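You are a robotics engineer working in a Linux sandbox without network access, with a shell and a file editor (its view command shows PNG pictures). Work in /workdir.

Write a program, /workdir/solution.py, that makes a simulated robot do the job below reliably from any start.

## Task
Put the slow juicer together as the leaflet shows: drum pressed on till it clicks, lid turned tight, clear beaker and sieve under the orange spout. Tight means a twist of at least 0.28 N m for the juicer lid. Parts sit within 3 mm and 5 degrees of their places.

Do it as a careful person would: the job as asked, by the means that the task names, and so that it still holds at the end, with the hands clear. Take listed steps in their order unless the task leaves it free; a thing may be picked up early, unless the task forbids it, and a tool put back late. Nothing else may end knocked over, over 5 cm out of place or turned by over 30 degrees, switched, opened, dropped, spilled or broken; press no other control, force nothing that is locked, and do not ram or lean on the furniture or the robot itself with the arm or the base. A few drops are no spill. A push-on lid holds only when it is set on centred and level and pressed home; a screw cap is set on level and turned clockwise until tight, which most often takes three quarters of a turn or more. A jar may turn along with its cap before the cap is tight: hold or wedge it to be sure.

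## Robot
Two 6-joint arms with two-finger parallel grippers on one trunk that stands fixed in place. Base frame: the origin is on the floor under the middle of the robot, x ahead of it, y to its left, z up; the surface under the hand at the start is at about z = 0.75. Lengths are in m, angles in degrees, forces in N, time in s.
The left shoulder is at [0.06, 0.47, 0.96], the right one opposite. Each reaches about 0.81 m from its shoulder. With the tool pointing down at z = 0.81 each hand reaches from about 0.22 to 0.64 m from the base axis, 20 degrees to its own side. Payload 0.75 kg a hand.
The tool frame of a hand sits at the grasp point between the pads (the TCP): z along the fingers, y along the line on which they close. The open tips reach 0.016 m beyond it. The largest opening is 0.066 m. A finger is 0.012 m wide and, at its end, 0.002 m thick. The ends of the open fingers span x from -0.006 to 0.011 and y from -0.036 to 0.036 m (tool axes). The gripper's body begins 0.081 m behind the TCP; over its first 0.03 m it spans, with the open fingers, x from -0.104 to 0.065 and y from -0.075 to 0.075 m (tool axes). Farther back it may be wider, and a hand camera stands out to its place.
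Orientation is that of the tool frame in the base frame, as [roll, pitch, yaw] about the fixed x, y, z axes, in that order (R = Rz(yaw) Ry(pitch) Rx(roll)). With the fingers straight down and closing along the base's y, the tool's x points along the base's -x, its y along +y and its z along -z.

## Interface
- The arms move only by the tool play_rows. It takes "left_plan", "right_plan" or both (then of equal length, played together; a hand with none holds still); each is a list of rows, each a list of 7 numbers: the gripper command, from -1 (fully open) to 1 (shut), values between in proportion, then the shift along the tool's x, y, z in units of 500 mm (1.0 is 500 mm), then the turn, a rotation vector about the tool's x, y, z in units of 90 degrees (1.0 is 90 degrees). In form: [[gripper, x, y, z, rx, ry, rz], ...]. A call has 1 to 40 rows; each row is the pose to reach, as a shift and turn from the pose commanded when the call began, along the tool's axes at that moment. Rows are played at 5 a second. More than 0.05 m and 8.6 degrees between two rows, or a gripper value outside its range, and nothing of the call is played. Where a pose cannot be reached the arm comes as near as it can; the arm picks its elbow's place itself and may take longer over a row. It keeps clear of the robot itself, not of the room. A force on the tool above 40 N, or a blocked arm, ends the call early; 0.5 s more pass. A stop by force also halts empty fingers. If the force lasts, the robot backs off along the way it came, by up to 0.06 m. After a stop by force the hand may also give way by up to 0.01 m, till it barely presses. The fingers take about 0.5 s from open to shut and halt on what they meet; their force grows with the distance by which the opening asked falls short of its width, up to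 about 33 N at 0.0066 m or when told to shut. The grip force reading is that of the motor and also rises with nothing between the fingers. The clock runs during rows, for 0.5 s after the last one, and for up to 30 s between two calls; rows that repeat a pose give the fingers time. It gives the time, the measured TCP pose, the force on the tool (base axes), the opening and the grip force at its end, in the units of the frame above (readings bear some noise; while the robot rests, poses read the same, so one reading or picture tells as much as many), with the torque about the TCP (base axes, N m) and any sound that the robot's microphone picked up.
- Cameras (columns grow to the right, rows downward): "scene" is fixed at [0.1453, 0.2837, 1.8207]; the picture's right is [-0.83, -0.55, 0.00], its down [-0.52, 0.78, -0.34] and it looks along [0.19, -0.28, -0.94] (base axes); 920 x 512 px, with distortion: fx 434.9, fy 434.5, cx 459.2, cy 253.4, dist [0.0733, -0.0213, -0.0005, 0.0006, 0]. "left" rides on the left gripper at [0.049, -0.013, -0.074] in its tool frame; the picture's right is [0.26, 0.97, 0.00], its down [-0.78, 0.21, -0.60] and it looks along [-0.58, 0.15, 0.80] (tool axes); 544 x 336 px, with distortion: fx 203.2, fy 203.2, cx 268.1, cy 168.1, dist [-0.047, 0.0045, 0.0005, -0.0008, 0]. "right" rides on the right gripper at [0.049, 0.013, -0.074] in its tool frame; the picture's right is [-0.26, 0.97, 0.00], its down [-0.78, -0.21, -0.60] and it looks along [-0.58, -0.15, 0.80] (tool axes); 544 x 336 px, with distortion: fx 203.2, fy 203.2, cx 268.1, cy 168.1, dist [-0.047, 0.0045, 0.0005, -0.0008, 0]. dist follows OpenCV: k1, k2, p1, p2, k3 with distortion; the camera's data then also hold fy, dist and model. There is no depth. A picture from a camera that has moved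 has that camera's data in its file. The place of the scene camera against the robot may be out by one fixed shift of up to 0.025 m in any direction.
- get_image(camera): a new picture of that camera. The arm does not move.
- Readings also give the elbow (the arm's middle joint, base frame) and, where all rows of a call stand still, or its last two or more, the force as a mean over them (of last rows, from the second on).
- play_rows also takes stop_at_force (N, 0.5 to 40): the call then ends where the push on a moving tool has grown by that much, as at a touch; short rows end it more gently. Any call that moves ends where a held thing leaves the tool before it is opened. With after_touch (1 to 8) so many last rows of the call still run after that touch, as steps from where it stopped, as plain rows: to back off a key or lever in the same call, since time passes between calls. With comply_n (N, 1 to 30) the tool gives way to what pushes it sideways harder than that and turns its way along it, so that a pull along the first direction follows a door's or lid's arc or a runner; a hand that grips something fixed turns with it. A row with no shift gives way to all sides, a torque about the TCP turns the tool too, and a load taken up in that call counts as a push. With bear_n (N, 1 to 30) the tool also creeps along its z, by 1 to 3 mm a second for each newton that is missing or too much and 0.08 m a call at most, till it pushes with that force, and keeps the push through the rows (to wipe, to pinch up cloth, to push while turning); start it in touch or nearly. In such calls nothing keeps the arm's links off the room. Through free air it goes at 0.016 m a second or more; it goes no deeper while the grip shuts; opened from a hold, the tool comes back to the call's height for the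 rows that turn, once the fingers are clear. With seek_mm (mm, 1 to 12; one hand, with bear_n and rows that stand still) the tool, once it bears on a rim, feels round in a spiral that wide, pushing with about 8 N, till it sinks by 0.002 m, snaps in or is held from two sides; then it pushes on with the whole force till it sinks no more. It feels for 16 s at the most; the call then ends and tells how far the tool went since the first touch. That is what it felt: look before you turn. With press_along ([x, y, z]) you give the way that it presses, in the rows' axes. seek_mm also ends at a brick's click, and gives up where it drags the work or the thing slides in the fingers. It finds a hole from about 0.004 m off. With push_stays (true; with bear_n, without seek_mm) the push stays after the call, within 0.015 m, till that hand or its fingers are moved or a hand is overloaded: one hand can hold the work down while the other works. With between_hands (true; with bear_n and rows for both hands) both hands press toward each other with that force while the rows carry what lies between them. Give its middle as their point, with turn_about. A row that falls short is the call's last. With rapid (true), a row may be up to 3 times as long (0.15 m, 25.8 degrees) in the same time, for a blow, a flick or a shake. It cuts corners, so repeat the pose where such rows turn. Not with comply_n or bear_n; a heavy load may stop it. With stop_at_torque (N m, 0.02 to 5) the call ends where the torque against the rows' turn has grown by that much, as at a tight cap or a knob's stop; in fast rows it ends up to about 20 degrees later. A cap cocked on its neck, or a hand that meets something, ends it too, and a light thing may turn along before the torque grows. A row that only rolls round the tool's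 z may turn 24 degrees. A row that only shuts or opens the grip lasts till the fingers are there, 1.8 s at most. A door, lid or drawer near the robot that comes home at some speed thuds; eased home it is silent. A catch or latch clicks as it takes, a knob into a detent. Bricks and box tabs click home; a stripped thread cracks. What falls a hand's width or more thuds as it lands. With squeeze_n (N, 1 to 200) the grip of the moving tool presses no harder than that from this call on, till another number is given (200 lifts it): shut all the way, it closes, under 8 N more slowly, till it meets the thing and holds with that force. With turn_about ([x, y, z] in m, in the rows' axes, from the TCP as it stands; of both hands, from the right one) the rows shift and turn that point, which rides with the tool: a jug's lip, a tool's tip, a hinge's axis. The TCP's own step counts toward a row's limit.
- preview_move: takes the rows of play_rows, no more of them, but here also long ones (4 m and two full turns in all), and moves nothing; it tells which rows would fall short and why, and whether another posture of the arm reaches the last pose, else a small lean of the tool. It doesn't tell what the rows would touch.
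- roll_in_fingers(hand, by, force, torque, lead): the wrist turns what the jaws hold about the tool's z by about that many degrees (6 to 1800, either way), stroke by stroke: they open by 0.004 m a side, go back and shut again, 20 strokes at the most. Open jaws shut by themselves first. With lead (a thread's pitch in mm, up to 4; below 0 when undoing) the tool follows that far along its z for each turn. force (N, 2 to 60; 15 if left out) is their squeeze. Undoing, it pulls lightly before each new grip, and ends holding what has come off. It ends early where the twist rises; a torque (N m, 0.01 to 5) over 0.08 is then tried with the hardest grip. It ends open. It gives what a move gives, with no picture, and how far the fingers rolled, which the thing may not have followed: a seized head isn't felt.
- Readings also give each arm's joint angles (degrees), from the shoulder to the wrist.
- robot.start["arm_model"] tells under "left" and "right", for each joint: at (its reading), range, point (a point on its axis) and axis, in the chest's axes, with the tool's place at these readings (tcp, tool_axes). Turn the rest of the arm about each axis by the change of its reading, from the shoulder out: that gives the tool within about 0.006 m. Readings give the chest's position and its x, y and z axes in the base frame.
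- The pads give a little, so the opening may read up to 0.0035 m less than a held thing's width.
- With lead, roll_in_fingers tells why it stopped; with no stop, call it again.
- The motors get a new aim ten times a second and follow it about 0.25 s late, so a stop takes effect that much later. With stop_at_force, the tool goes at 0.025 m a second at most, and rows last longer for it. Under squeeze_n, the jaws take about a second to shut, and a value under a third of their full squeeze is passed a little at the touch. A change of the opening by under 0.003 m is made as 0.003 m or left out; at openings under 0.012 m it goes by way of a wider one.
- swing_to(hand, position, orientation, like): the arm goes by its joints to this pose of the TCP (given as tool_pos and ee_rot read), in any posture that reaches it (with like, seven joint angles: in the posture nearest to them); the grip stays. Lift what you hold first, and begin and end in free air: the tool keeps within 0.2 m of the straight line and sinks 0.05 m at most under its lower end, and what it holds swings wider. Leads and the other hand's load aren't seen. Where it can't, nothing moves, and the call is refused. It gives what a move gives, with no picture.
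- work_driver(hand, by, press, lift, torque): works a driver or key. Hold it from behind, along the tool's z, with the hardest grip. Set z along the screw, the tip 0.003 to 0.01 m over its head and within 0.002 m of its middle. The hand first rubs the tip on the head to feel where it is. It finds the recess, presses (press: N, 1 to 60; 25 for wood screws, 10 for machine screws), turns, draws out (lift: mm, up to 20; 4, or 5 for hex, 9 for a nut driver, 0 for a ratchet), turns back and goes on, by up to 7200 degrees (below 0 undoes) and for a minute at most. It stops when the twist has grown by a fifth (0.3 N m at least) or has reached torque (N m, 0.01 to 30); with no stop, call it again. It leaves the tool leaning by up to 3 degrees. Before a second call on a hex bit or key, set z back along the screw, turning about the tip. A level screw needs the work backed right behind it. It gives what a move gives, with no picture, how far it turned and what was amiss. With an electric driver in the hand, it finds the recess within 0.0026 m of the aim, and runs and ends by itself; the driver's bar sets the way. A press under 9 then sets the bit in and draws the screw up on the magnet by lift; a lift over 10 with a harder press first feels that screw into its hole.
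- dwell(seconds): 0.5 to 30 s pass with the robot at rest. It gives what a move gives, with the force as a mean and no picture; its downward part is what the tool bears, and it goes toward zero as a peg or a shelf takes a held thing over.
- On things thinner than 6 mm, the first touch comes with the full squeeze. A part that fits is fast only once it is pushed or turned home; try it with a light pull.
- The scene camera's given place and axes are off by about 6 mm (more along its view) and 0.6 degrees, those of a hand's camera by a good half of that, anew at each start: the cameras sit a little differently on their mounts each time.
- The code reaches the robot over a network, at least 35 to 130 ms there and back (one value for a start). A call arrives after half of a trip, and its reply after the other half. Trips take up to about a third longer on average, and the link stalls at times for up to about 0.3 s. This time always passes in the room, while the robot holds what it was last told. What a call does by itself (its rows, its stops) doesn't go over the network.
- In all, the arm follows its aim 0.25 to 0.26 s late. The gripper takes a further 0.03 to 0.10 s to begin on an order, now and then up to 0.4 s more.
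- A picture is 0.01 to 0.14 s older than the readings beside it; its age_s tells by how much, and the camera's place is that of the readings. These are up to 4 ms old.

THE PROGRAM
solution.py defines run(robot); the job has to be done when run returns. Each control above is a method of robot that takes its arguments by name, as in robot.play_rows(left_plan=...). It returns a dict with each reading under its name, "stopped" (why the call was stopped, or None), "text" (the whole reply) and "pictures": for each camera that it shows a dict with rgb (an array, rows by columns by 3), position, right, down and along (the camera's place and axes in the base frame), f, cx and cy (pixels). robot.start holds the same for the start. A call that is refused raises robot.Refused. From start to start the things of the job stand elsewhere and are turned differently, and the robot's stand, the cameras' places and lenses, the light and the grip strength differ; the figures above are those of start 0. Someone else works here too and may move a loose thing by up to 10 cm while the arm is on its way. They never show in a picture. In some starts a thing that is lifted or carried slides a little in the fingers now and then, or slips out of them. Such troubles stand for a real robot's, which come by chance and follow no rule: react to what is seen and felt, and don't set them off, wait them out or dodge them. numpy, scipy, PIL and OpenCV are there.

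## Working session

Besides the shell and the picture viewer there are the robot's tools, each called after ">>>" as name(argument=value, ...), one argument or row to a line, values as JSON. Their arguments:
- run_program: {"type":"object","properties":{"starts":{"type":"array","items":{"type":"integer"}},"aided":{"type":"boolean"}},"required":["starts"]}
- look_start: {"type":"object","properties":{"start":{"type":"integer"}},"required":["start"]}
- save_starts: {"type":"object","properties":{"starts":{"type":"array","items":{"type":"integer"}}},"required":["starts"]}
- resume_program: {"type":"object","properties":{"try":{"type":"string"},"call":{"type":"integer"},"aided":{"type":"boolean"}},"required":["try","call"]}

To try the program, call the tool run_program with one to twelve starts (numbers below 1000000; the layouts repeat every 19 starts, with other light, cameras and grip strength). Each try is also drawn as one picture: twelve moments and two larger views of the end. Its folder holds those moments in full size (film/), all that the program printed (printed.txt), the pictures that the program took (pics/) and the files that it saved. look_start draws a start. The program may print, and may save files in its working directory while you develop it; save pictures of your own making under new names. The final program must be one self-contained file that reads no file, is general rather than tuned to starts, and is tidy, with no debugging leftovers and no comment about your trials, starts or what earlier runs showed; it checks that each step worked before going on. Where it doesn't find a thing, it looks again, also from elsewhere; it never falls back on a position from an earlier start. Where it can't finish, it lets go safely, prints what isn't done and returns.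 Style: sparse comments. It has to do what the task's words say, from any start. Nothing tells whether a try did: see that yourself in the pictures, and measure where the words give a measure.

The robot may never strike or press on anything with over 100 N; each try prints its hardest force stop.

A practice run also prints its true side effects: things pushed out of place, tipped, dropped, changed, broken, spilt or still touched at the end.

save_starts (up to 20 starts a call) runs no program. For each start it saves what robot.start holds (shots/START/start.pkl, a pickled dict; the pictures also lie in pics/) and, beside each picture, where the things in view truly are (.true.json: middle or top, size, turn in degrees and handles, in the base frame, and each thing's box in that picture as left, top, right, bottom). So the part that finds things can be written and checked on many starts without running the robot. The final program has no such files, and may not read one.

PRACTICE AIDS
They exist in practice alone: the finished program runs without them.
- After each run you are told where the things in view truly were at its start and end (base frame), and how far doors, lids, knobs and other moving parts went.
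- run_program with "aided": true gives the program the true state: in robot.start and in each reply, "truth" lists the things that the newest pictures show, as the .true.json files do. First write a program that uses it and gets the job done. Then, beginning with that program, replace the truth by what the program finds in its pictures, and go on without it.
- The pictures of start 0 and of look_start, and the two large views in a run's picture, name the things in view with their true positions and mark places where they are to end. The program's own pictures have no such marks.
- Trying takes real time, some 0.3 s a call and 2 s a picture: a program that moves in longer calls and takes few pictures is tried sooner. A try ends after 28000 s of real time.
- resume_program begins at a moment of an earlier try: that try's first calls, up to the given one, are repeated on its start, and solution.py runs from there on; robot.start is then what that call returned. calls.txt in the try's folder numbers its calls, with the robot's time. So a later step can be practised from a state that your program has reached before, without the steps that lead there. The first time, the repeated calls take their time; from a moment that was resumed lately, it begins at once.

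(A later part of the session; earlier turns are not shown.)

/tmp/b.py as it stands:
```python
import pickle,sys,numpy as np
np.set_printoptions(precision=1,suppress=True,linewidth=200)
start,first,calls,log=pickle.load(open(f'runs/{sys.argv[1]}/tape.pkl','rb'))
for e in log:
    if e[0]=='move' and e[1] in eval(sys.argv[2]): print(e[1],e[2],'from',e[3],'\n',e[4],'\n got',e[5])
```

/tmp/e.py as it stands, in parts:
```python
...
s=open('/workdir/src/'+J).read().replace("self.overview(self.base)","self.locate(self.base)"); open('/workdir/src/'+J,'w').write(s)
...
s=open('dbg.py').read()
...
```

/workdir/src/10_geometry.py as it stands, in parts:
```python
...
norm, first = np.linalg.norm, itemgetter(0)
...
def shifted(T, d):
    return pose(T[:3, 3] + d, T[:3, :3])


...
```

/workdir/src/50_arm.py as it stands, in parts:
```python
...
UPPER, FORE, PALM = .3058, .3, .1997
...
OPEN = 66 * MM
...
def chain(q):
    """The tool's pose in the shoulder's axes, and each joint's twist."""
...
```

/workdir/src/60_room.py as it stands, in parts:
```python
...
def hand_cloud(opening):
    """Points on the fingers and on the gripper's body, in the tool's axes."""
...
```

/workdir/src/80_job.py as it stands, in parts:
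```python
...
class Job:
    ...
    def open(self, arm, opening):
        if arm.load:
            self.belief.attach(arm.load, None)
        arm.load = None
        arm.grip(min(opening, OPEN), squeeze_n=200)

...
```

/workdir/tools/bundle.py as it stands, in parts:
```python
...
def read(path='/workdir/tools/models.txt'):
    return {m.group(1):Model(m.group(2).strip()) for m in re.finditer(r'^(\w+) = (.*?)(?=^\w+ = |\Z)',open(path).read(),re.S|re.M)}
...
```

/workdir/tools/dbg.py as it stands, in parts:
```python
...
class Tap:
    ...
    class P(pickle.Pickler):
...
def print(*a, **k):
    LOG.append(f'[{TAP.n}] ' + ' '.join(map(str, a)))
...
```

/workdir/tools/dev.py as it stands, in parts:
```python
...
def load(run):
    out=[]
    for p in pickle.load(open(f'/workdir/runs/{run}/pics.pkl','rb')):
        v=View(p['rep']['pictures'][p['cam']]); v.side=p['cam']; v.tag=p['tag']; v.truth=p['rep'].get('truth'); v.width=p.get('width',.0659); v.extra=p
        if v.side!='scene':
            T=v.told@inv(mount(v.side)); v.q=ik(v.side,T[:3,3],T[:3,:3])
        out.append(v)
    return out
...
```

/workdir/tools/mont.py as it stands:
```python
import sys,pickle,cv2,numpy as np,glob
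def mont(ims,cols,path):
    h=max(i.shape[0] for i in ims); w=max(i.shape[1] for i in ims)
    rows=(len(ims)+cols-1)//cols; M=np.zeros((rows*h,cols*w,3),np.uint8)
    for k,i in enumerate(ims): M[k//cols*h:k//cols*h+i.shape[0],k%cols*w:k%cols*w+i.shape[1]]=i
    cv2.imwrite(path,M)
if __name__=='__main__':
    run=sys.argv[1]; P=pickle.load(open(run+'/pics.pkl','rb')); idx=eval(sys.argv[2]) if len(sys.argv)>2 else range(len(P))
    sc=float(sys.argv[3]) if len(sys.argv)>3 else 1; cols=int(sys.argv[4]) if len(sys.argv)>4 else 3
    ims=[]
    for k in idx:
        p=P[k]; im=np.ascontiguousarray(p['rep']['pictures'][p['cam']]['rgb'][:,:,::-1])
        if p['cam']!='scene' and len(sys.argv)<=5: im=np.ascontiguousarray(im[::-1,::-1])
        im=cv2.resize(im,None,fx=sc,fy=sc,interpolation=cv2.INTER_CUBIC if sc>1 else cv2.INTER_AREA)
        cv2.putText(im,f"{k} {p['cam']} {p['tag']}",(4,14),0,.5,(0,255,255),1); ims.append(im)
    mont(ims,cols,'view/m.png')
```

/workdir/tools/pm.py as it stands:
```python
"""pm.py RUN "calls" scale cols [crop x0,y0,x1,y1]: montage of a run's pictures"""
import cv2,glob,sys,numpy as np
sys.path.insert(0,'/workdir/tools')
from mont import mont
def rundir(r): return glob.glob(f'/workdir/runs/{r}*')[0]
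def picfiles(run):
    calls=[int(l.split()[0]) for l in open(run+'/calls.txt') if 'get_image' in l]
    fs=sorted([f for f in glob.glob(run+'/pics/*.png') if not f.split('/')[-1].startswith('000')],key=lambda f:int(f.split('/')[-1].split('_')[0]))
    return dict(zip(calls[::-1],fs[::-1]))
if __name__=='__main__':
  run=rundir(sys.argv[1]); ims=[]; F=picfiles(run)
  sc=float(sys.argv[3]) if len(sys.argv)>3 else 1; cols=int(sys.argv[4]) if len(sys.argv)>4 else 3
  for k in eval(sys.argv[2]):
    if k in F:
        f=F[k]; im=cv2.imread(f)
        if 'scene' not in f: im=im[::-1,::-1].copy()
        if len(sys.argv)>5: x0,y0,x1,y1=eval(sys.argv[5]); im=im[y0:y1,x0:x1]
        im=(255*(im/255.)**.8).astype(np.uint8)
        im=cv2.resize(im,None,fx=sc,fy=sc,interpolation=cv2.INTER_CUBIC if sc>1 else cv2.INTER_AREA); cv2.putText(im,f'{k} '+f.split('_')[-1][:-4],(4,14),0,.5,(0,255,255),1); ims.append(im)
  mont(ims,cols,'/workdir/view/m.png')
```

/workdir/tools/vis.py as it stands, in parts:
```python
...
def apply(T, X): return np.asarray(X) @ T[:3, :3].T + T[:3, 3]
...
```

```bash
cd /workdir; sed -n 1395,1500p runs/050_start92/log.txt | cut -c1-170 | grep -v "   fit"; python3 /tmp/b.py 050_start92 "[919]"; python3 /tmp/b.py 043_start73 "[400]"
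```

```text
[870]      play r stroke [318.4, -71.1, 968.6] F [-1.1, -5.6, 1.3] T [0.08, -0.01, 0.12] w 44.5
[871]      play r stroke [318.1, -70.7, 968.3] F [0.3, -4.9, 0.0] T [-0.18, -0.17, 0.14] w 44.5
[872]      play r stroke [317.6, -70.4, 968.1] F [0.6, -4.6, 0.4] T [-0.05, -0.16, 0.14] w 44.5
[873]      play r stroke [317.5, -69.6, 967.8] F [-0.1, -7.9, -0.9] T [0.07, -0.25, 0.26] w 44.5
[874]      play r stroke [317.4, -69.6, 967.7] F [-0.4, -4.9, 0.1] T [0.04, -0.17, 0.27] w 44.5
[875]      play r stroke [317.3, -69.2, 967.6] F [-1.4, -7.6, 1.5] T [0.07, -0.13, 0.3] w 44.5
[876]      move r 1 by [0.0, -0.0, -0.0] miss [-0.0, 0.0, 0.1] F [0.3, -1.4, 0.0] w 44.5 
[878]      move r 19 by [-1.0, -3.3, -1.1] miss [-1.7, -0.1, -0.2] F [-1.2, -2.0, -0.3] w 65.5 
[880]      move r 1 by [2.4, -0.5, -1.6] miss [1.3, 0.2, 0.5] F [-1.0, -0.9, -0.5] w 65.5 
[881]      move r 1 by [-1.3, -0.2, -0.5] miss [0.1, -0.7, 0.7] F [-1.2, -1.9, 0.8] w 65.5 
[882]   held 44.5
[883]      play r stroke [321.7, -73.2, 968.7] F [5.9, 1.9, 1.9] T [-0.19, 0.51, 0.42] w 44.5
[884]      play r stroke [321.4, -73.1, 968.2] F [5.8, 4.4, 0.5] T [-0.11, 0.58, 0.44] w 44.5
[885]      play r stroke [321.3, -73.0, 968.1] F [5.4, 2.2, 0.8] T [0.18, 0.32, 0.44] w 44.5
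[886]      play r stroke [320.7, -72.5, 967.9] F [8.2, 4.5, 0.7] T [-0.02, 0.45, 1.16] w 44.8
[887]      move r 1 by [-0.0, -0.0, -0.0] miss [0.0, 0.0, 0.1] F [0.7, 1.7, -1.0] w 44.8 
[889]      move r 9 by [-2.9, -28.7, 40.8] miss [1.0, -0.3, 1.2] F [1.9, 2.7, 2.1] w 65.8 
[889] The lid is tight: 1.19 N m after 108 degrees.
[889] == [889] before feed cone  cpu 225
[889]   choose feed cone left [inf, 35.0, 0.0, -130.0, -60.0]
[889]   choose feed cone right [1.7, 35.0, 0.0, -20.0, 60.0]
[890]      move r 23 by [-84.4, -257.5, -149.0] miss [0.3, -1.6, 1.2] F [1.2, -2.7, -1.4] w 65.8 
[892]      move r 5 by [26.6, -9.4, -45.1] miss [0.4, 1.0, 0.0] F [1.1, 0.6, -0.4] w 65.8 
[894]      move r 1 by [1.0, -1.8, -2.5] miss [-1.1, -0.0, -0.6] F [2.8, 1.8, -3.3] w 65.8 
[895]      move r 1 by [1.1, 0.0, 0.6] miss [0.7, 1.0, 1.7] F [-0.5, -0.5, 1.9] w 65.8 
[896]      move r 1 by [-0.7, -1.0, -1.7] miss [-0.2, -0.2, 0.4] F [0.0, -0.4, 1.2] w 65.8 
[897]      move r 4 by [9.8, -3.7, -16.2] miss [-2.3, -2.4, -1.0] F [-0.9, 0.9, -2.8] w 65.8 
[898]      move r 1 by [2.3, 2.4, 0.9] miss [-1.0, -1.4, -0.1] F [-0.2, -2.2, 0.7] w 65.8 
[899]      move r 1 by [1.0, 1.4, 0.1] miss [-0.9, -1.1, -0.1] F [0.2, -0.9, -2.6] w 65.8 
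[900]      move r 1 by [0.9, 1.1, 0.1] miss [-0.4, -0.5, 0.2] F [-0.1, 0.5, -2.0] w 65.8 
[901]   held 59.9
[902]      move r 6 by [1.0, 0.4, 25.5] miss [-0.4, -0.9, -0.2] F [-0.7, -2.0, -1.2] w 59.9 
[903]     watch feed cone belief [-11.9, -318.0, -182.6] 0.3 true [-10.2, -318.6, -183.0] 0 yaw 7.0
[904]      move r 1 by [5.5, 0.5, 17.0] miss [-0.2, 0.6, -0.1] F [0.3, 3.6, -2.6] w 59.9 
[905] DROPPED feed cone 1/20 from [279.1, -383.8, 796.1]
[905] Feed cone: it slipped out of the fingers.
[906]      move r 10 by [-14.9, 6.0, 55.3] miss [0.6, 0.9, 1.6] F [0.2, 0.2, 0.0] w 65.8 
[906]   recovered
[907]      move r 12 by [-17.3, -18.3, 101.3] miss [2.9, 0.1, 2.6] F [-2.2, 0.2, 0.3] w 65.8 
[909]      move r 7 by [-58.4, -41.8, -56.6] miss [2.1, 0.5, 2.3] F [1.1, 0.3, 1.0] w 65.8 
[911]      move r 14 by [32.4, 16.7, -9.8] miss [0.0, -0.5, 0.2] F [0.1, 0.0, -0.3] w 65.8 
[912]   survey: missing [] feed  0.74 0.41 0.34
[912]   SOUGHT feed cone [274.1, -379.8, 754.0] 0 true ([0.275, -0.382, 0.771], [0.754, 0.788], -91.0, 0)
[912]   choose feed cone left [inf, 35.0, 0.0, -130.0, -60.0]
[912]   choose feed cone right [1.6, 35.0, 0.0, -10.0, 60.0]
[913]      move r 16 by [6.0, 45.9, -77.9] miss [-1.5, -1.5, -1.2] F [-0.1, -1.0, 0.2] w 65.8 
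[915]      move r 5 by [28.3, -3.3, -42.9] miss [-1.9, -1.3, -1.3] F [-1.6, -1.0, -2.5] w 65.8 
[917]      move r 1 by [3.3, 0.9, -1.0] miss [-0.6, -1.8, -0.5] F [0.0, -3.3, 1.8] w 65.8 
[918]      move r 1 by [0.6, 1.8, 0.5] miss [-0.0, -0.0, 0.0] F [-0.7, -1.5, 2.8] w 65.8 
[919]    call 919 says None | right hand out of reach, approached as far as the arm can: row 2 (row 2: the arm would meet the robot's body; short by 0.005 m and 0.0 degre
[919]      move r 4 by [10.1, -2.2, -15.9] miss [-8.6, 1.4, 10.5] F [-3.3, -1.0, 2.3] w 65.8 
[920]    call 920 says None | right hand out of reach, approached as far as the arm can: row 1 (row 1: the arm would meet the robot's body; short by 0.004 m and 1.0 degre
[920]      move r 4 by [8.6, -1.4, -10.5] miss [-8.3, 1.8, 10.6] F [-3.9, -1.9, 2.2] w 65.8 
[921]    call 921 says None | right hand out of reach, approached as far as the arm can: row 1 (row 1: the arm would meet the robot's body; short by 0.005 m and 1.0 degre
[921]      move r 4 by [8.3, -1.8, -10.6] miss [-8.2, 1.9, 10.7] F [-2.9, -1.6, 2.3] w 65.8 
[922]    call 922 says None | right hand out of reach, approached as far as the arm can: row 1 (row 1: the arm would meet the robot's body; short by 0.005 m and 1.0 degre
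[922]      move r 4 by [8.2, -1.9, -10.7] miss [-7.8, 1.9, 10.7] F [-3.5, -1.3, 2.3] w 65.8 
[923] Feed cone: the fingers did not close on it.
[925]      move r 10 by [-14.3, 3.5, 56.1] miss [2.2, 1.7, 0.1] F [2.2, 3.4, -1.4] w 14.0 
[925]   recovered
[925]   choose feed cone left [inf, 35.0, 0.0, -130.0, -60.0]
[925]   choose feed cone right [1.6, 35.0, 0.0, -10.0, 60.0]
[926]      move r 1 by [-20.9, 0.9, -3.9] miss [1.6, 0.5, -0.0] F [2.9, 2.9, -2.1] w 65.8 
[929]      move r 2 by [20.7, 2.5, 0.3] miss [-0.6, 1.1, 0.7] F [1.3, 0.8, 0.2] w 65.8 
[931]      move r 5 by [28.5, -6.5, -45.2] miss [-0.8, -0.5, -1.0] F [-0.8, -1.2, 1.7] w 65.8 
[933]      move r 1 by [1.8, 0.5, -2.0] miss [-0.4, -0.3, -0.5] F [0.1, -2.7, 1.8] w 65.8 
[934]      move r 4 by [10.6, -1.9, -15.3] miss [-1.3, 0.8, -0.8] F [0.7, 1.0, 1.6] w 65.8 
[935]      move r 1 by [1.3, -0.9, 0.8] miss [-1.6, 0.1, -1.2] F [-1.0, -0.1, -2.1] w 65.8 
[936]      move r 1 by [1.6, -0.1, 1.2] miss [-0.4, 0.7, 0.1] F [-1.4, -0.8, 0.0] w 65.8 
[937]   held 60.2
[938]      move r 6 by [0.9, 0.6, 25.5] miss [0.1, 1.6, -0.3] F [-0.1, 1.0, 0.3] w 60.2 
[939]     watch feed cone belief [8.5, -303.9, -183.1] 0.5 true [11.1, -303.9, -184.0] 0 yaw -11.0
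[941]      move r 19 by [20.4, 280.5, 221.9] miss [-2.0, 4.2, -1.9] F [1.6, 2.1, 2.1] w 59.4  off [-7.2, -6.4, 39.5]
919 right from [ 50.9  10.  152.5  86.3 -29.1 -29. ] 
 [[ 50.   11.7 152.3  82.9 -28.9 -26. ]
 [ 49.1  13.4 152.1  79.6 -28.9 -23.1]
 [ 48.2  15.  151.8  76.4 -29.  -20.3]
 [ 47.4  16.7 151.5  73.3 -29.2 -17.6]] 
 got [ 49.9  12.  152.5  82.  -28.7 -25. ]
400 right from [-18.4 -20.5 135.1  16.8  60.  -67.8] 
 [[-13.4 -19.5 135.6  14.6  60.  -66.2]
 [ -8.4 -18.5 136.1  12.3  60.  -64.6]
 [ -3.4 -17.5 136.5  10.1  60.  -63. ]
 [  1.6 -16.5 137.    7.8  60.  -61.3]
 [  6.6 -15.5 137.5   5.6  60.  -59.7]
 [ 11.6 -14.5 138.    3.3  60.  -58.1]
 [ 16.6 -13.5 138.4   1.1  60.  -56.5]
 [ 21.6 -12.6 138.9  -1.2  60.1 -54.9]
 [ 26.6 -11.6 139.4  -3.4  60.1 -53.3]
 [ 31.6 -10.6 139.9  -5.7  60.1 -51.7]
 [ 36.6  -9.6 140.3  -7.9  60.1 -50.1]
 [ 41.6  -8.6 140.8 -10.2  60.1 -48.5]
 [ 46.7  -7.6 141.3 -12.5  60.1 -46.9]
 [ 51.7  -6.6 141.7 -14.7  60.1 -45.3]
 [ 56.7  -5.6 142.2 -17.   60.2 -43.7]
 [ 61.7  -4.6 142.7 -19.2  60.2 -42.1]
 [ 66.7  -3.6 143.2 -21.5  60.2 -40.5]
 [ 71.7  -2.6 143.6 -23.7  60.2 -38.9]
 [ 76.7  -1.6 144.1 -26.   60.2 -37.2]
 [ 81.7  -0.6 144.6 -28.2  60.2 -35.6]
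 [ 86.7   0.4 145.1 -30.5  60.2 -34. ]
 [ 91.7   1.4 145.5 -32.7  60.2 -32.4]
 [ 96.7   2.4 146.  -35.   60.3 -30.8]
 [101.7   3.4 146.5 -37.2  60.3 -29.2]
 [106.7   4.3 146.9 -39.5  60.3 -27.6]
 [111.7   5.3 147.4 -41.8  60.3 -26. ]
 [116.8   6.3 147.9 -44.   60.3 -24.4]
 [121.8   7.3 148.4 -46.3  60.3 -22.8]] 
 got [ 22.7 -12.  138.9  -1.7  60.2 -54.7]
```

```bash
cd /workdir; cat runs/050_start92/printed.txt | cut -c1-170; sed -n 290,300p src/80_job.py; grep -n -B1 -A22 "def choose" src/80_job.py
```

```text
[83] Base: the base is not where it was; looking again.
[132] DROPPED clear beaker 12/24 from [342.2, 240.1, 903.1]
[132] Clear beaker: it slipped out of the fingers.
[158] Clear beaker: it lay on its side and has been stood up.
[217] Clear beaker: it catches on its way down.
[277] Clear beaker: it catches on its way down.
[340] Clear beaker: it catches on its way down.
[404] Clear beaker: it catches on its way down.
[428] Clear beaker: it is not seen in the fingers.
[491] Clear beaker: it catches on its way down.
[491] FAILED clear beaker Trouble('the clear beaker could not be fitted') ([0.336, 0.02, 0.794], [0.762, 0.827], -26.0, 179)
[539] DROPPED drum 4/20 from [383.1, 311.8, 842.7]
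[539] Drum: it slipped out of the fingers.
[604] DROPPED seal 15/20 from [319.1, 27.3, 951.9]
[604] Seal: it slipped out of the fingers.
[624] Seal: the left arm cannot reach.
[627] Seal: the left arm was held up.
[630] Seal: the left arm was held up.
[633] Seal: the left arm was held up.
[636] Seal: the left arm was held up.
[639] Seal: it slipped out of the fingers.
[650] Seal: it is not where it was.
[650] FAILED seal Trouble('the seal could not be fitted') ([0.271, 0.359, 0.77], [0.75, 0.79], -11.0, 53)
[667] DROPPED cage 3/15 from [382.0, 156.4, 825.9]
[667] Cage: it slipped out of the fingers.
[722] DROPPED strainer 4/20 from [392.2, -402.7, 848.4]
[722] Strainer: it slipped out of the fingers.
[783] DROPPED auger 1/16 from [269.5, -285.6, 796.0]
[783] Auger: it slipped out of the fingers.
[889] The lid is tight: 1.19 N m after 108 degrees.
[905] DROPPED feed cone 1/20 from [279.1, -383.8, 796.1]
[905] Feed cone: it slipped out of the fingers.
[923] Feed cone: the fingers did not close on it.
[971] DROPPED pusher 14/25 from [326.6, -429.3, 976.9]
[971] Pusher: it slipped out of the fingers.
[981] Pusher: it is not where it was.
[990] Pusher: it is not where it was.
[999] Pusher: it is not where it was.
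[1008] Pusher: it is not where it was.
[1019] Pusher: it is not where it was.
[1031] Pusher: it is not where it was.
[1052] Pusher: the fingers did not close on it.
[1052] FAILED pusher Trouble('the pusher could not be fitted') ([0.254, -0.52, 0.791], [0.754, 0.827], 5.0, 178)
[1054] The juicer is put together.
        headings, options = np.arange(-130, 61, 10) * arm.side, []
        here, there, posts = part.world(), part.goal(), self.posts(part)
        about = self.posts(part, self.drum, self.base) if part is self.seal else posts
        twist = bearing(there[:3, 0]) - bearing(here[:3, 0]) if part.keyed else 0
        for side in (1, -1) if part.reach else (0,):
            for tilt in range(part.tilts[0], part.tilts[1] + 1, 5):
                if fallen(here):
                    for rest in (lean(here) - tilt, tilt - lean(here)):
                        take, = self.stance(arm, part, here, rest, side, .03, [arm.heading(part.place)], posts)
                        options.append((take + ((abs(rest) - tilt) / 40) ** 2, rest, side, 0, 0))
                    continue
286-
287:    def choose(self, arm, part):
288-        """The cost, tilt, wall and the two headings with which the arm best takes the part to its seat,
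289-        or, if it has fallen, stands it up."""
290-        headings, options = np.arange(-130, 61, 10) * arm.side, []
291-        here, there, posts = part.world(), part.goal(), self.posts(part)
292-        about = self.posts(part, self.drum, self.base) if part is self.seal else posts
293-        twist = bearing(there[:3, 0]) - bearing(here[:3, 0]) if part.keyed else 0
294-        for side in (1, -1) if part.reach else (0,):
295-            for tilt in range(part.tilts[0], part.tilts[1] + 1, 5):
296-                if fallen(here):
297-                    for rest in (lean(here) - tilt, tilt - lean(here)):
298-                        take, = self.stance(arm, part, here, rest, side, .03, [arm.heading(part.place)], posts)
299-                        options.append((take + ((abs(rest) - tilt) / 40) ** 2, rest, side, 0, 0))
300-                    continue
301-                take = self.stance(arm, part, here, tilt, side, .03, headings - twist, posts)
302-                give = self.stance(arm, part, there, tilt, side, part.entry + .012, headings, about)
303-                i, j = (np.argmin(take + give),) * 2 if part.keyed else (np.argmin(take), np.argmin(give))
304-                options.append((take[i] + give[j] + (tilt - part.tilts[0]) / 15, tilt, side, headings[i] - twist, headings[j]))
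305-        return min(options, key=first)
306-
307-    def carrying(self, arm, T, heading=None):
308-        """The hand's pose that gives the held part the pose T, turned about its axis to suit a heading."""
309-        hand = T @ inv(arm.load.T)
```

```bash
cd /workdir; cat > /tmp/c.py <<'EOF'
import glob
exec(''.join(open(f).read() for f in sorted(glob.glob('/workdir/src/*.py'))))
np.set_printoptions(precision=3,suppress=True,linewidth=200)
for q in ([49.9,12,152.5,82,-28.7,-25],[22.7,-12,138.9,-1.7,60.2,-54.7],[26.6,-11.6,139.4,-3.4,60.1,-53.3]):
    T=chain(np.array(q))[0]; P=apply(T,hand_cloud(OPEN)); r=norm(P[:,:2],axis=1); k=r.argmin(); print(T[:3,3],'wrist',T[:3,3]-T[:3,2]*PALM,'nearest',P[k],r[k],hand_cloud(OPEN)[k])
EOF
python3 /tmp/c.py; python3 - <<'EOF'
import pickle,glob
f=glob.glob('/workdir/shots/*/start.pkl')[0]; s=pickle.load(open(f,'rb')); print(s['arm_model']['right']); print(s.keys())
EOF
```

```text
[ 0.204  0.094 -0.155] wrist [0.093 0.11  0.01 ] nearest [ 0.054  0.043 -0.07 ] 0.06910399848713432 [ 0.065 -0.075 -0.15 ]
[ 0.142  0.054 -0.079] wrist [0.163 0.068 0.119] nearest [0.064 0.012 0.014] 0.06541758765871457 [ 0.065  0.075 -0.081]
[ 0.137  0.057 -0.082] wrist [0.157 0.079 0.116] nearest [0.062 0.013 0.012] 0.06375357384871122 [ 0.065  0.075 -0.081]
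{'at': [30.99, 1.53, 0.0, 88.74, 0.02, 90.89, 30.86], 'range': [[-175.0, 175.0], [-104.0, 70.0], [0.0, 0.0], [2.0, 178.0], [-175.0, 175.0], [-105.0, 126.0], [-175.0, 175.0]], 'point': [[0.06, -0.47, -0.048], [0.06, -0.47, 0.0], [0.06, -0.47, 0.0], [0.1179, -0.4352, 0.2983], [0.2894, -0.3322, 0.2974], [0.3751, -0.2807, 0.2969], [0.3732, -0.2818, 0.1922]], 'axis': [[0.0, 0.0, 1.0], [-0.5149, 0.8572, 0.0], [0.0, 0.0, 0.0], [-0.5149, 0.8572, 0.0], [0.8572, 0.5149, -0.0047], [-0.5149, 0.8572, 0.0004], [-0.0175, -0.0101, -0.9998]], 'slides': [False, False, False, False, False, False, False], 'tcp': [0.3717, -0.2828, 0.0972], 'tool_axes': [[-0.9999, -0.0014, 0.0167], [-0.0016, 0.9999, -0.0101], [-0.0167, -0.0101, -0.9998]]}
dict_keys(['stopped', 'text', 'time_s', 'left_tool_pos', 'left_ee_rot', 'left_contact_force', 'left_torque', 'left_width', 'left_grip_force', 'left_joint angles', 'left_elbow', 'right_tool_pos', 'right_ee_rot', 'right_contact_force', 'right_torque', 'right_width', 'right_grip_force', 'right_joint angles', 'right_elbow', 'chest position', 'chest axes', 'pictures', 'arm_model'])
```

View /workdir/start0/pics/000_scene.png

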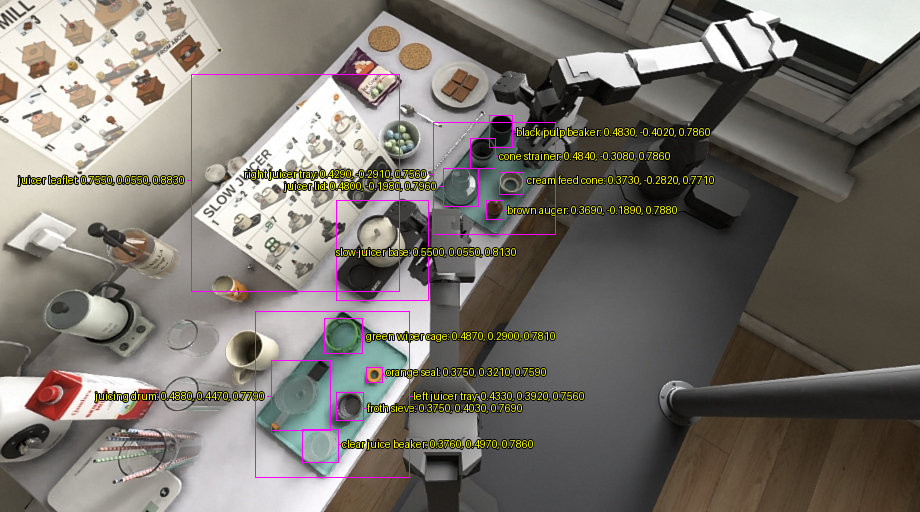

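```bash
cd /workdir; cat > /tmp/c.py <<'EOF'
import glob,json
exec(''.join(open(f).read() for f in sorted(glob.glob('/workdir/src/*.py'))))
np.set_printoptions(precision=3,suppress=True,linewidth=200)
j=json.load(open('start0/pics/000_scene.json')); print(j.keys())
p=np.array(j['position']); R=np.c_[j['right'],j['down'],j['along']]
for uv,z in (((478,312),.833),((645,122),.833),((797,197),.833),((432,340),.75),((520,225),.75),((690,175),.833),((720,228),.833)):
    d=R@[(uv[0]-j['cx'])/j['f'],(uv[1]-j['cy'])/j['f'],1]; print(uv,p+d*(z-p[2])/d[2])
EOF
python3 /tmp/c.py; grep -n -A12 "def stance" src/80_job.py; sed -n 596,640p runs/050_start92/log.txt >/dev/null; awk '/DROPPED seal/{f=1} f' runs/050_start92/log.txt | cut -c1-210 | head -64
```

```text
dict_keys(['position', 'right', 'down', 'along', 'f', 'cx', 'cy', 'fy', 'dist', 'model', 'age_s'])
(478, 312) [0.228 0.081 0.833]
(645, 122) [ 0.134 -0.609  0.833]
(797, 197) [-0.285 -0.615  0.833]
(432, 340) [0.291 0.185 0.75 ]
(520, 225) [ 0.269 -0.197  0.75 ]
(690, 175) [-0.034 -0.524  0.833]
(720, 228) [-0.155 -0.426  0.833]
276:    def stance(self, arm, part, T, tilt, side, lift, headings, posts):
277-        """The cost of holding the part at T with each heading."""
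278-        costs, cloud = [], hand_cloud(part.opening)
279-        for heading in headings:
280-            hand = part.grasp(T, heading, tilt, side)
281-            cost = max(strain(arm.angles(hand)), strain(arm.angles(shifted(hand, lift * UP))))
282-            if cost < np.inf:
283-                cost += 4 * crowding(apply(hand, cloud), posts, .016) + ((heading - arm.heading(T[:3, 3])) / 70) ** 2
284-            costs.append(cost)
285-        return np.array(costs)
286-
287-    def choose(self, arm, part):
288-        """The cost, tilt, wall and the two headings with which the arm best takes the part to its seat,
[604] DROPPED seal 15/20 from [319.1, 27.3, 951.9]
[604] Seal: it slipped out of the fingers.
[606]      move l 10 by [-3.0, 6.8, 58.8] miss [2.8, 0.5, 1.9] F [3.4, -4.9, 1.8] w 54.9 
[606]   recovered
[607]      move l 4 by [-41.8, 15.0, -35.5] miss [1.4, 1.3, 3.0] F [-3.1, 7.8, -4.0] w 66.1 
[608]    fit base 0.79 d1.6
[609]      move l 5 by [-32.8, 69.3, -53.9] miss [0.0, -1.2, -1.3] F [2.8, -4.0, 0.1] w 66.1 
[610]    fit base 0.76 d1.3
[611]      move l 11 by [57.2, -57.9, -6.4] miss [-0.5, 0.7, 0.5] F [1.2, -1.7, -0.4] w 66.1 
[612]    fit base 0.76 d1.0
[612]   survey: missing [] seal 0.51
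[612]   SOUGHT seal [311.1, 55.3, 762.0] 0 true ([0.313, 0.054, 0.771], [0.761, 0.781], -73.0, 15)
[612]   choose seal left [7.0, 20.0, 0.0, -80.0, -60.0]
[612]   choose seal right [10.4, 40.0, 0.0, -10.0, 80.0]
[613]      move l 4 by [0.7, 21.5, -84.8] miss [-0.6, 1.1, -1.1] F [0.9, -1.3, -1.1] w 66.1 
[614]    fit seal 0.60 d2.4
[614]    fit seal 0.60 d2.5
[614]    fit seal 0.89 d3.9
[615]      move l 5 by [2.8, -18.6, -49.2] miss [-0.5, 0.4, -0.7] F [-0.9, 0.5, -0.9] w 52.1 
[616]    fit seal 0.89 d0.6
[616]    fit seal 0.89 d0.7
[616]    fit seal 0.90 d0.7
[617]      move l 1 by [0.8, -1.9, -1.8] miss [-0.1, 1.0, -0.6] F [1.1, -0.6, -0.9] w 52.1 
[618]      move l 1 by [0.1, -1.0, 0.6] miss [0.2, 0.5, -0.3] F [0.0, -0.1, -1.8] w 52.1 
[619]      move l 3 by [0.6, -5.4, -13.3] miss [-0.2, 0.7, -0.1] F [0.4, 1.0, 0.8] w 52.1 
[620]   held 28.3
[621]      move l 6 by [0.3, 0.0, 24.8] miss [0.6, -1.4, -0.4] F [3.9, -4.8, -0.7] w 28.3 
[622]    fit seal 0.86 d0.3
[622]    fit seal 0.86 d0.4
[622]    fit seal 0.86 d0.4
[622]     watch seal belief [-24.0, 121.2, -65.0] 16.0 true [-25.2, 122.8, -69.0] 15 yaw 26.0
[623]      move l 16 by [8.8, -111.3, 133.0] miss [2.3, 2.5, -6.0] F [1.6, -2.6, -2.9] w 28.3 
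[624]    fit seal 0.87 d0.1; base 0.71 d0.7; black  0.63 d0.6; drum 0.73 d1.1
[624]    fit seal 0.87 d0.1; base 0.70 d0.7; black  0.63 d0.6; drum 0.73 d1.1
[624]    fit seal 0.87 d0.1; base 0.71 d0.7; black  0.62 d0.6; drum 0.73 d1.1
[624]     watch seal belief [-7.3, 18.7, 62.9] 1.8 true [-7.3, 18.2, 62.0] 1 yaw 46.0
[624] Seal: the left arm cannot reach.
[625]      move l 6 by [-4.9, 8.9, 30.0] miss [0.4, 0.8, 1.4] F [0.5, -2.5, -1.0] w 28.3 
[626]    fit seal 0.86 d0.0
[626]    fit seal 0.85 d0.2
[626]    fit seal 0.85 d0.2
[627]    call 627 says stopped in row 22 (left hand): the force on the tool passed its limit at 49 N (the readings are from after the stop); the commanded pose is now the measured one | stopped in row 22 (left 
[627]      move l 21 by [-45.7, 407.8, -163.5] miss [16.4, -6.4, 31.3] F [0.9, 0.3, 2.2] w 25.2 
[627] Seal: the left arm was held up.
[628]      move l 5 by [0.4, 0.4, 29.5] miss [-0.4, 0.3, -0.7] F [2.7, -0.8, -0.1] w 25.2 
[629]    fit seal 0.66 d1.3
[629]    fit seal 0.74 d4.7
[629]    fit seal 0.74 d5.1
[630]    call 630 says stopped in row 4 (left hand): the force on the tool passed its limit at 54 N (the readings are from after the stop); the commanded pose is now the measured one | stopped in row 4 (left ha
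[630]      move l 3 by [-18.2, 6.9, -56.5] miss [12.3, -4.6, 27.1] F [-2.1, 0.3, 5.6] w 24.9 
[630] Seal: the left arm was held up.
[631]      move l 5 by [0.4, 0.4, 29.6] miss [-0.8, 0.6, -0.3] F [-0.3, -1.8, -0.2] w 25.2 
[632]    fit seal 0.74 d0.6
[632]    fit seal 0.76 d0.7
[632]    fit seal 0.76 d0.8
[633]    call 633 says stopped in row 4 (left hand): the force on the tool passed its limit at 40 N (the readings are from after the stop); the commanded pose is now the measured one | stopped in row 4 (left ha
[633]      move l 3 by [-11.6, 3.4, -56.9] miss [7.8, 0.1, 27.3] F [0.2, -0.4, 3.1] w 25.2 
[633] Seal: the left arm was held up.
[634]      move l 6 by [0.4, 0.3, 29.6] miss [-0.3, 0.7, -0.6] F [2.9, -0.5, -1.7] w 25.2 
[635]    fit seal 0.65 d0.8
[635]    fit seal 0.73 d1.6
[635]    fit seal 0.74 d1.4
[636]    call 636 says stopped in row 4 (left hand): the force on the tool passed its limit at 47 N (the readings are from after the stop); the commanded pose is now the measured one | stopped in row 4 (left ha
[636]      move l 3 by [-5.6, -1.7, -57.5] miss [8.9, -1.5, 28.0] F [-1.9, -0.6, 5.5] w 24.9 
```

```bash
cd /workdir; python3 tools/pm.py 050_start92 "[622,624,629,632]" 1.3 2; python3 /tmp/b.py 050_start92 "[630]"; cat > /tmp/c.py <<'EOF'
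import glob,json
exec(''.join(open(f).read() for f in sorted(glob.glob('/workdir/src/*.py'))))
import pickle
np.set_printoptions(precision=3,suppress=True,linewidth=200)
start,first,calls,log=pickle.load(open(f'runs/050_start92/tape.pkl','rb'))
for e in log:
    if e[0]=='move' and e[1] in (627,630,633,636):
        T=shifted(chain(e[5])[0],[.06,.47,.96]); P=apply(T,hand_cloud(.025)); B=P[hand_cloud(.025)[:,2]<-.08]; print(T[:3,3],T[:3,2],'lowest body',B[B[:,2].argmin()])
EOF
python3 /tmp/c.py
```

```text
630 left from [-20.    2.1 130.8 -10.8  40.8  13.8] 
 [[-20.4   5.8 131.8 -10.6  38.2  13.9]
 [-20.8   9.4 132.7 -10.4  35.7  13.9]
 [-21.2  13.1 133.7 -10.1  33.1  13.9]] 
 got [-20.6   7.7 132.3 -10.7  36.3  14. ]
[0.291 0.359 0.836] [ 0.072 -0.161 -0.984] lowest body [0.26  0.467 0.898]
[0.285 0.362 0.835] [ 0.028 -0.128 -0.991] lowest body [0.257 0.468 0.902]
[0.281 0.367 0.835] [-0.01  -0.094 -0.995] lowest body [0.256 0.47  0.907]
[0.284 0.365 0.834] [-0.064 -0.05  -0.997] lowest body [0.415 0.389 0.906]
```

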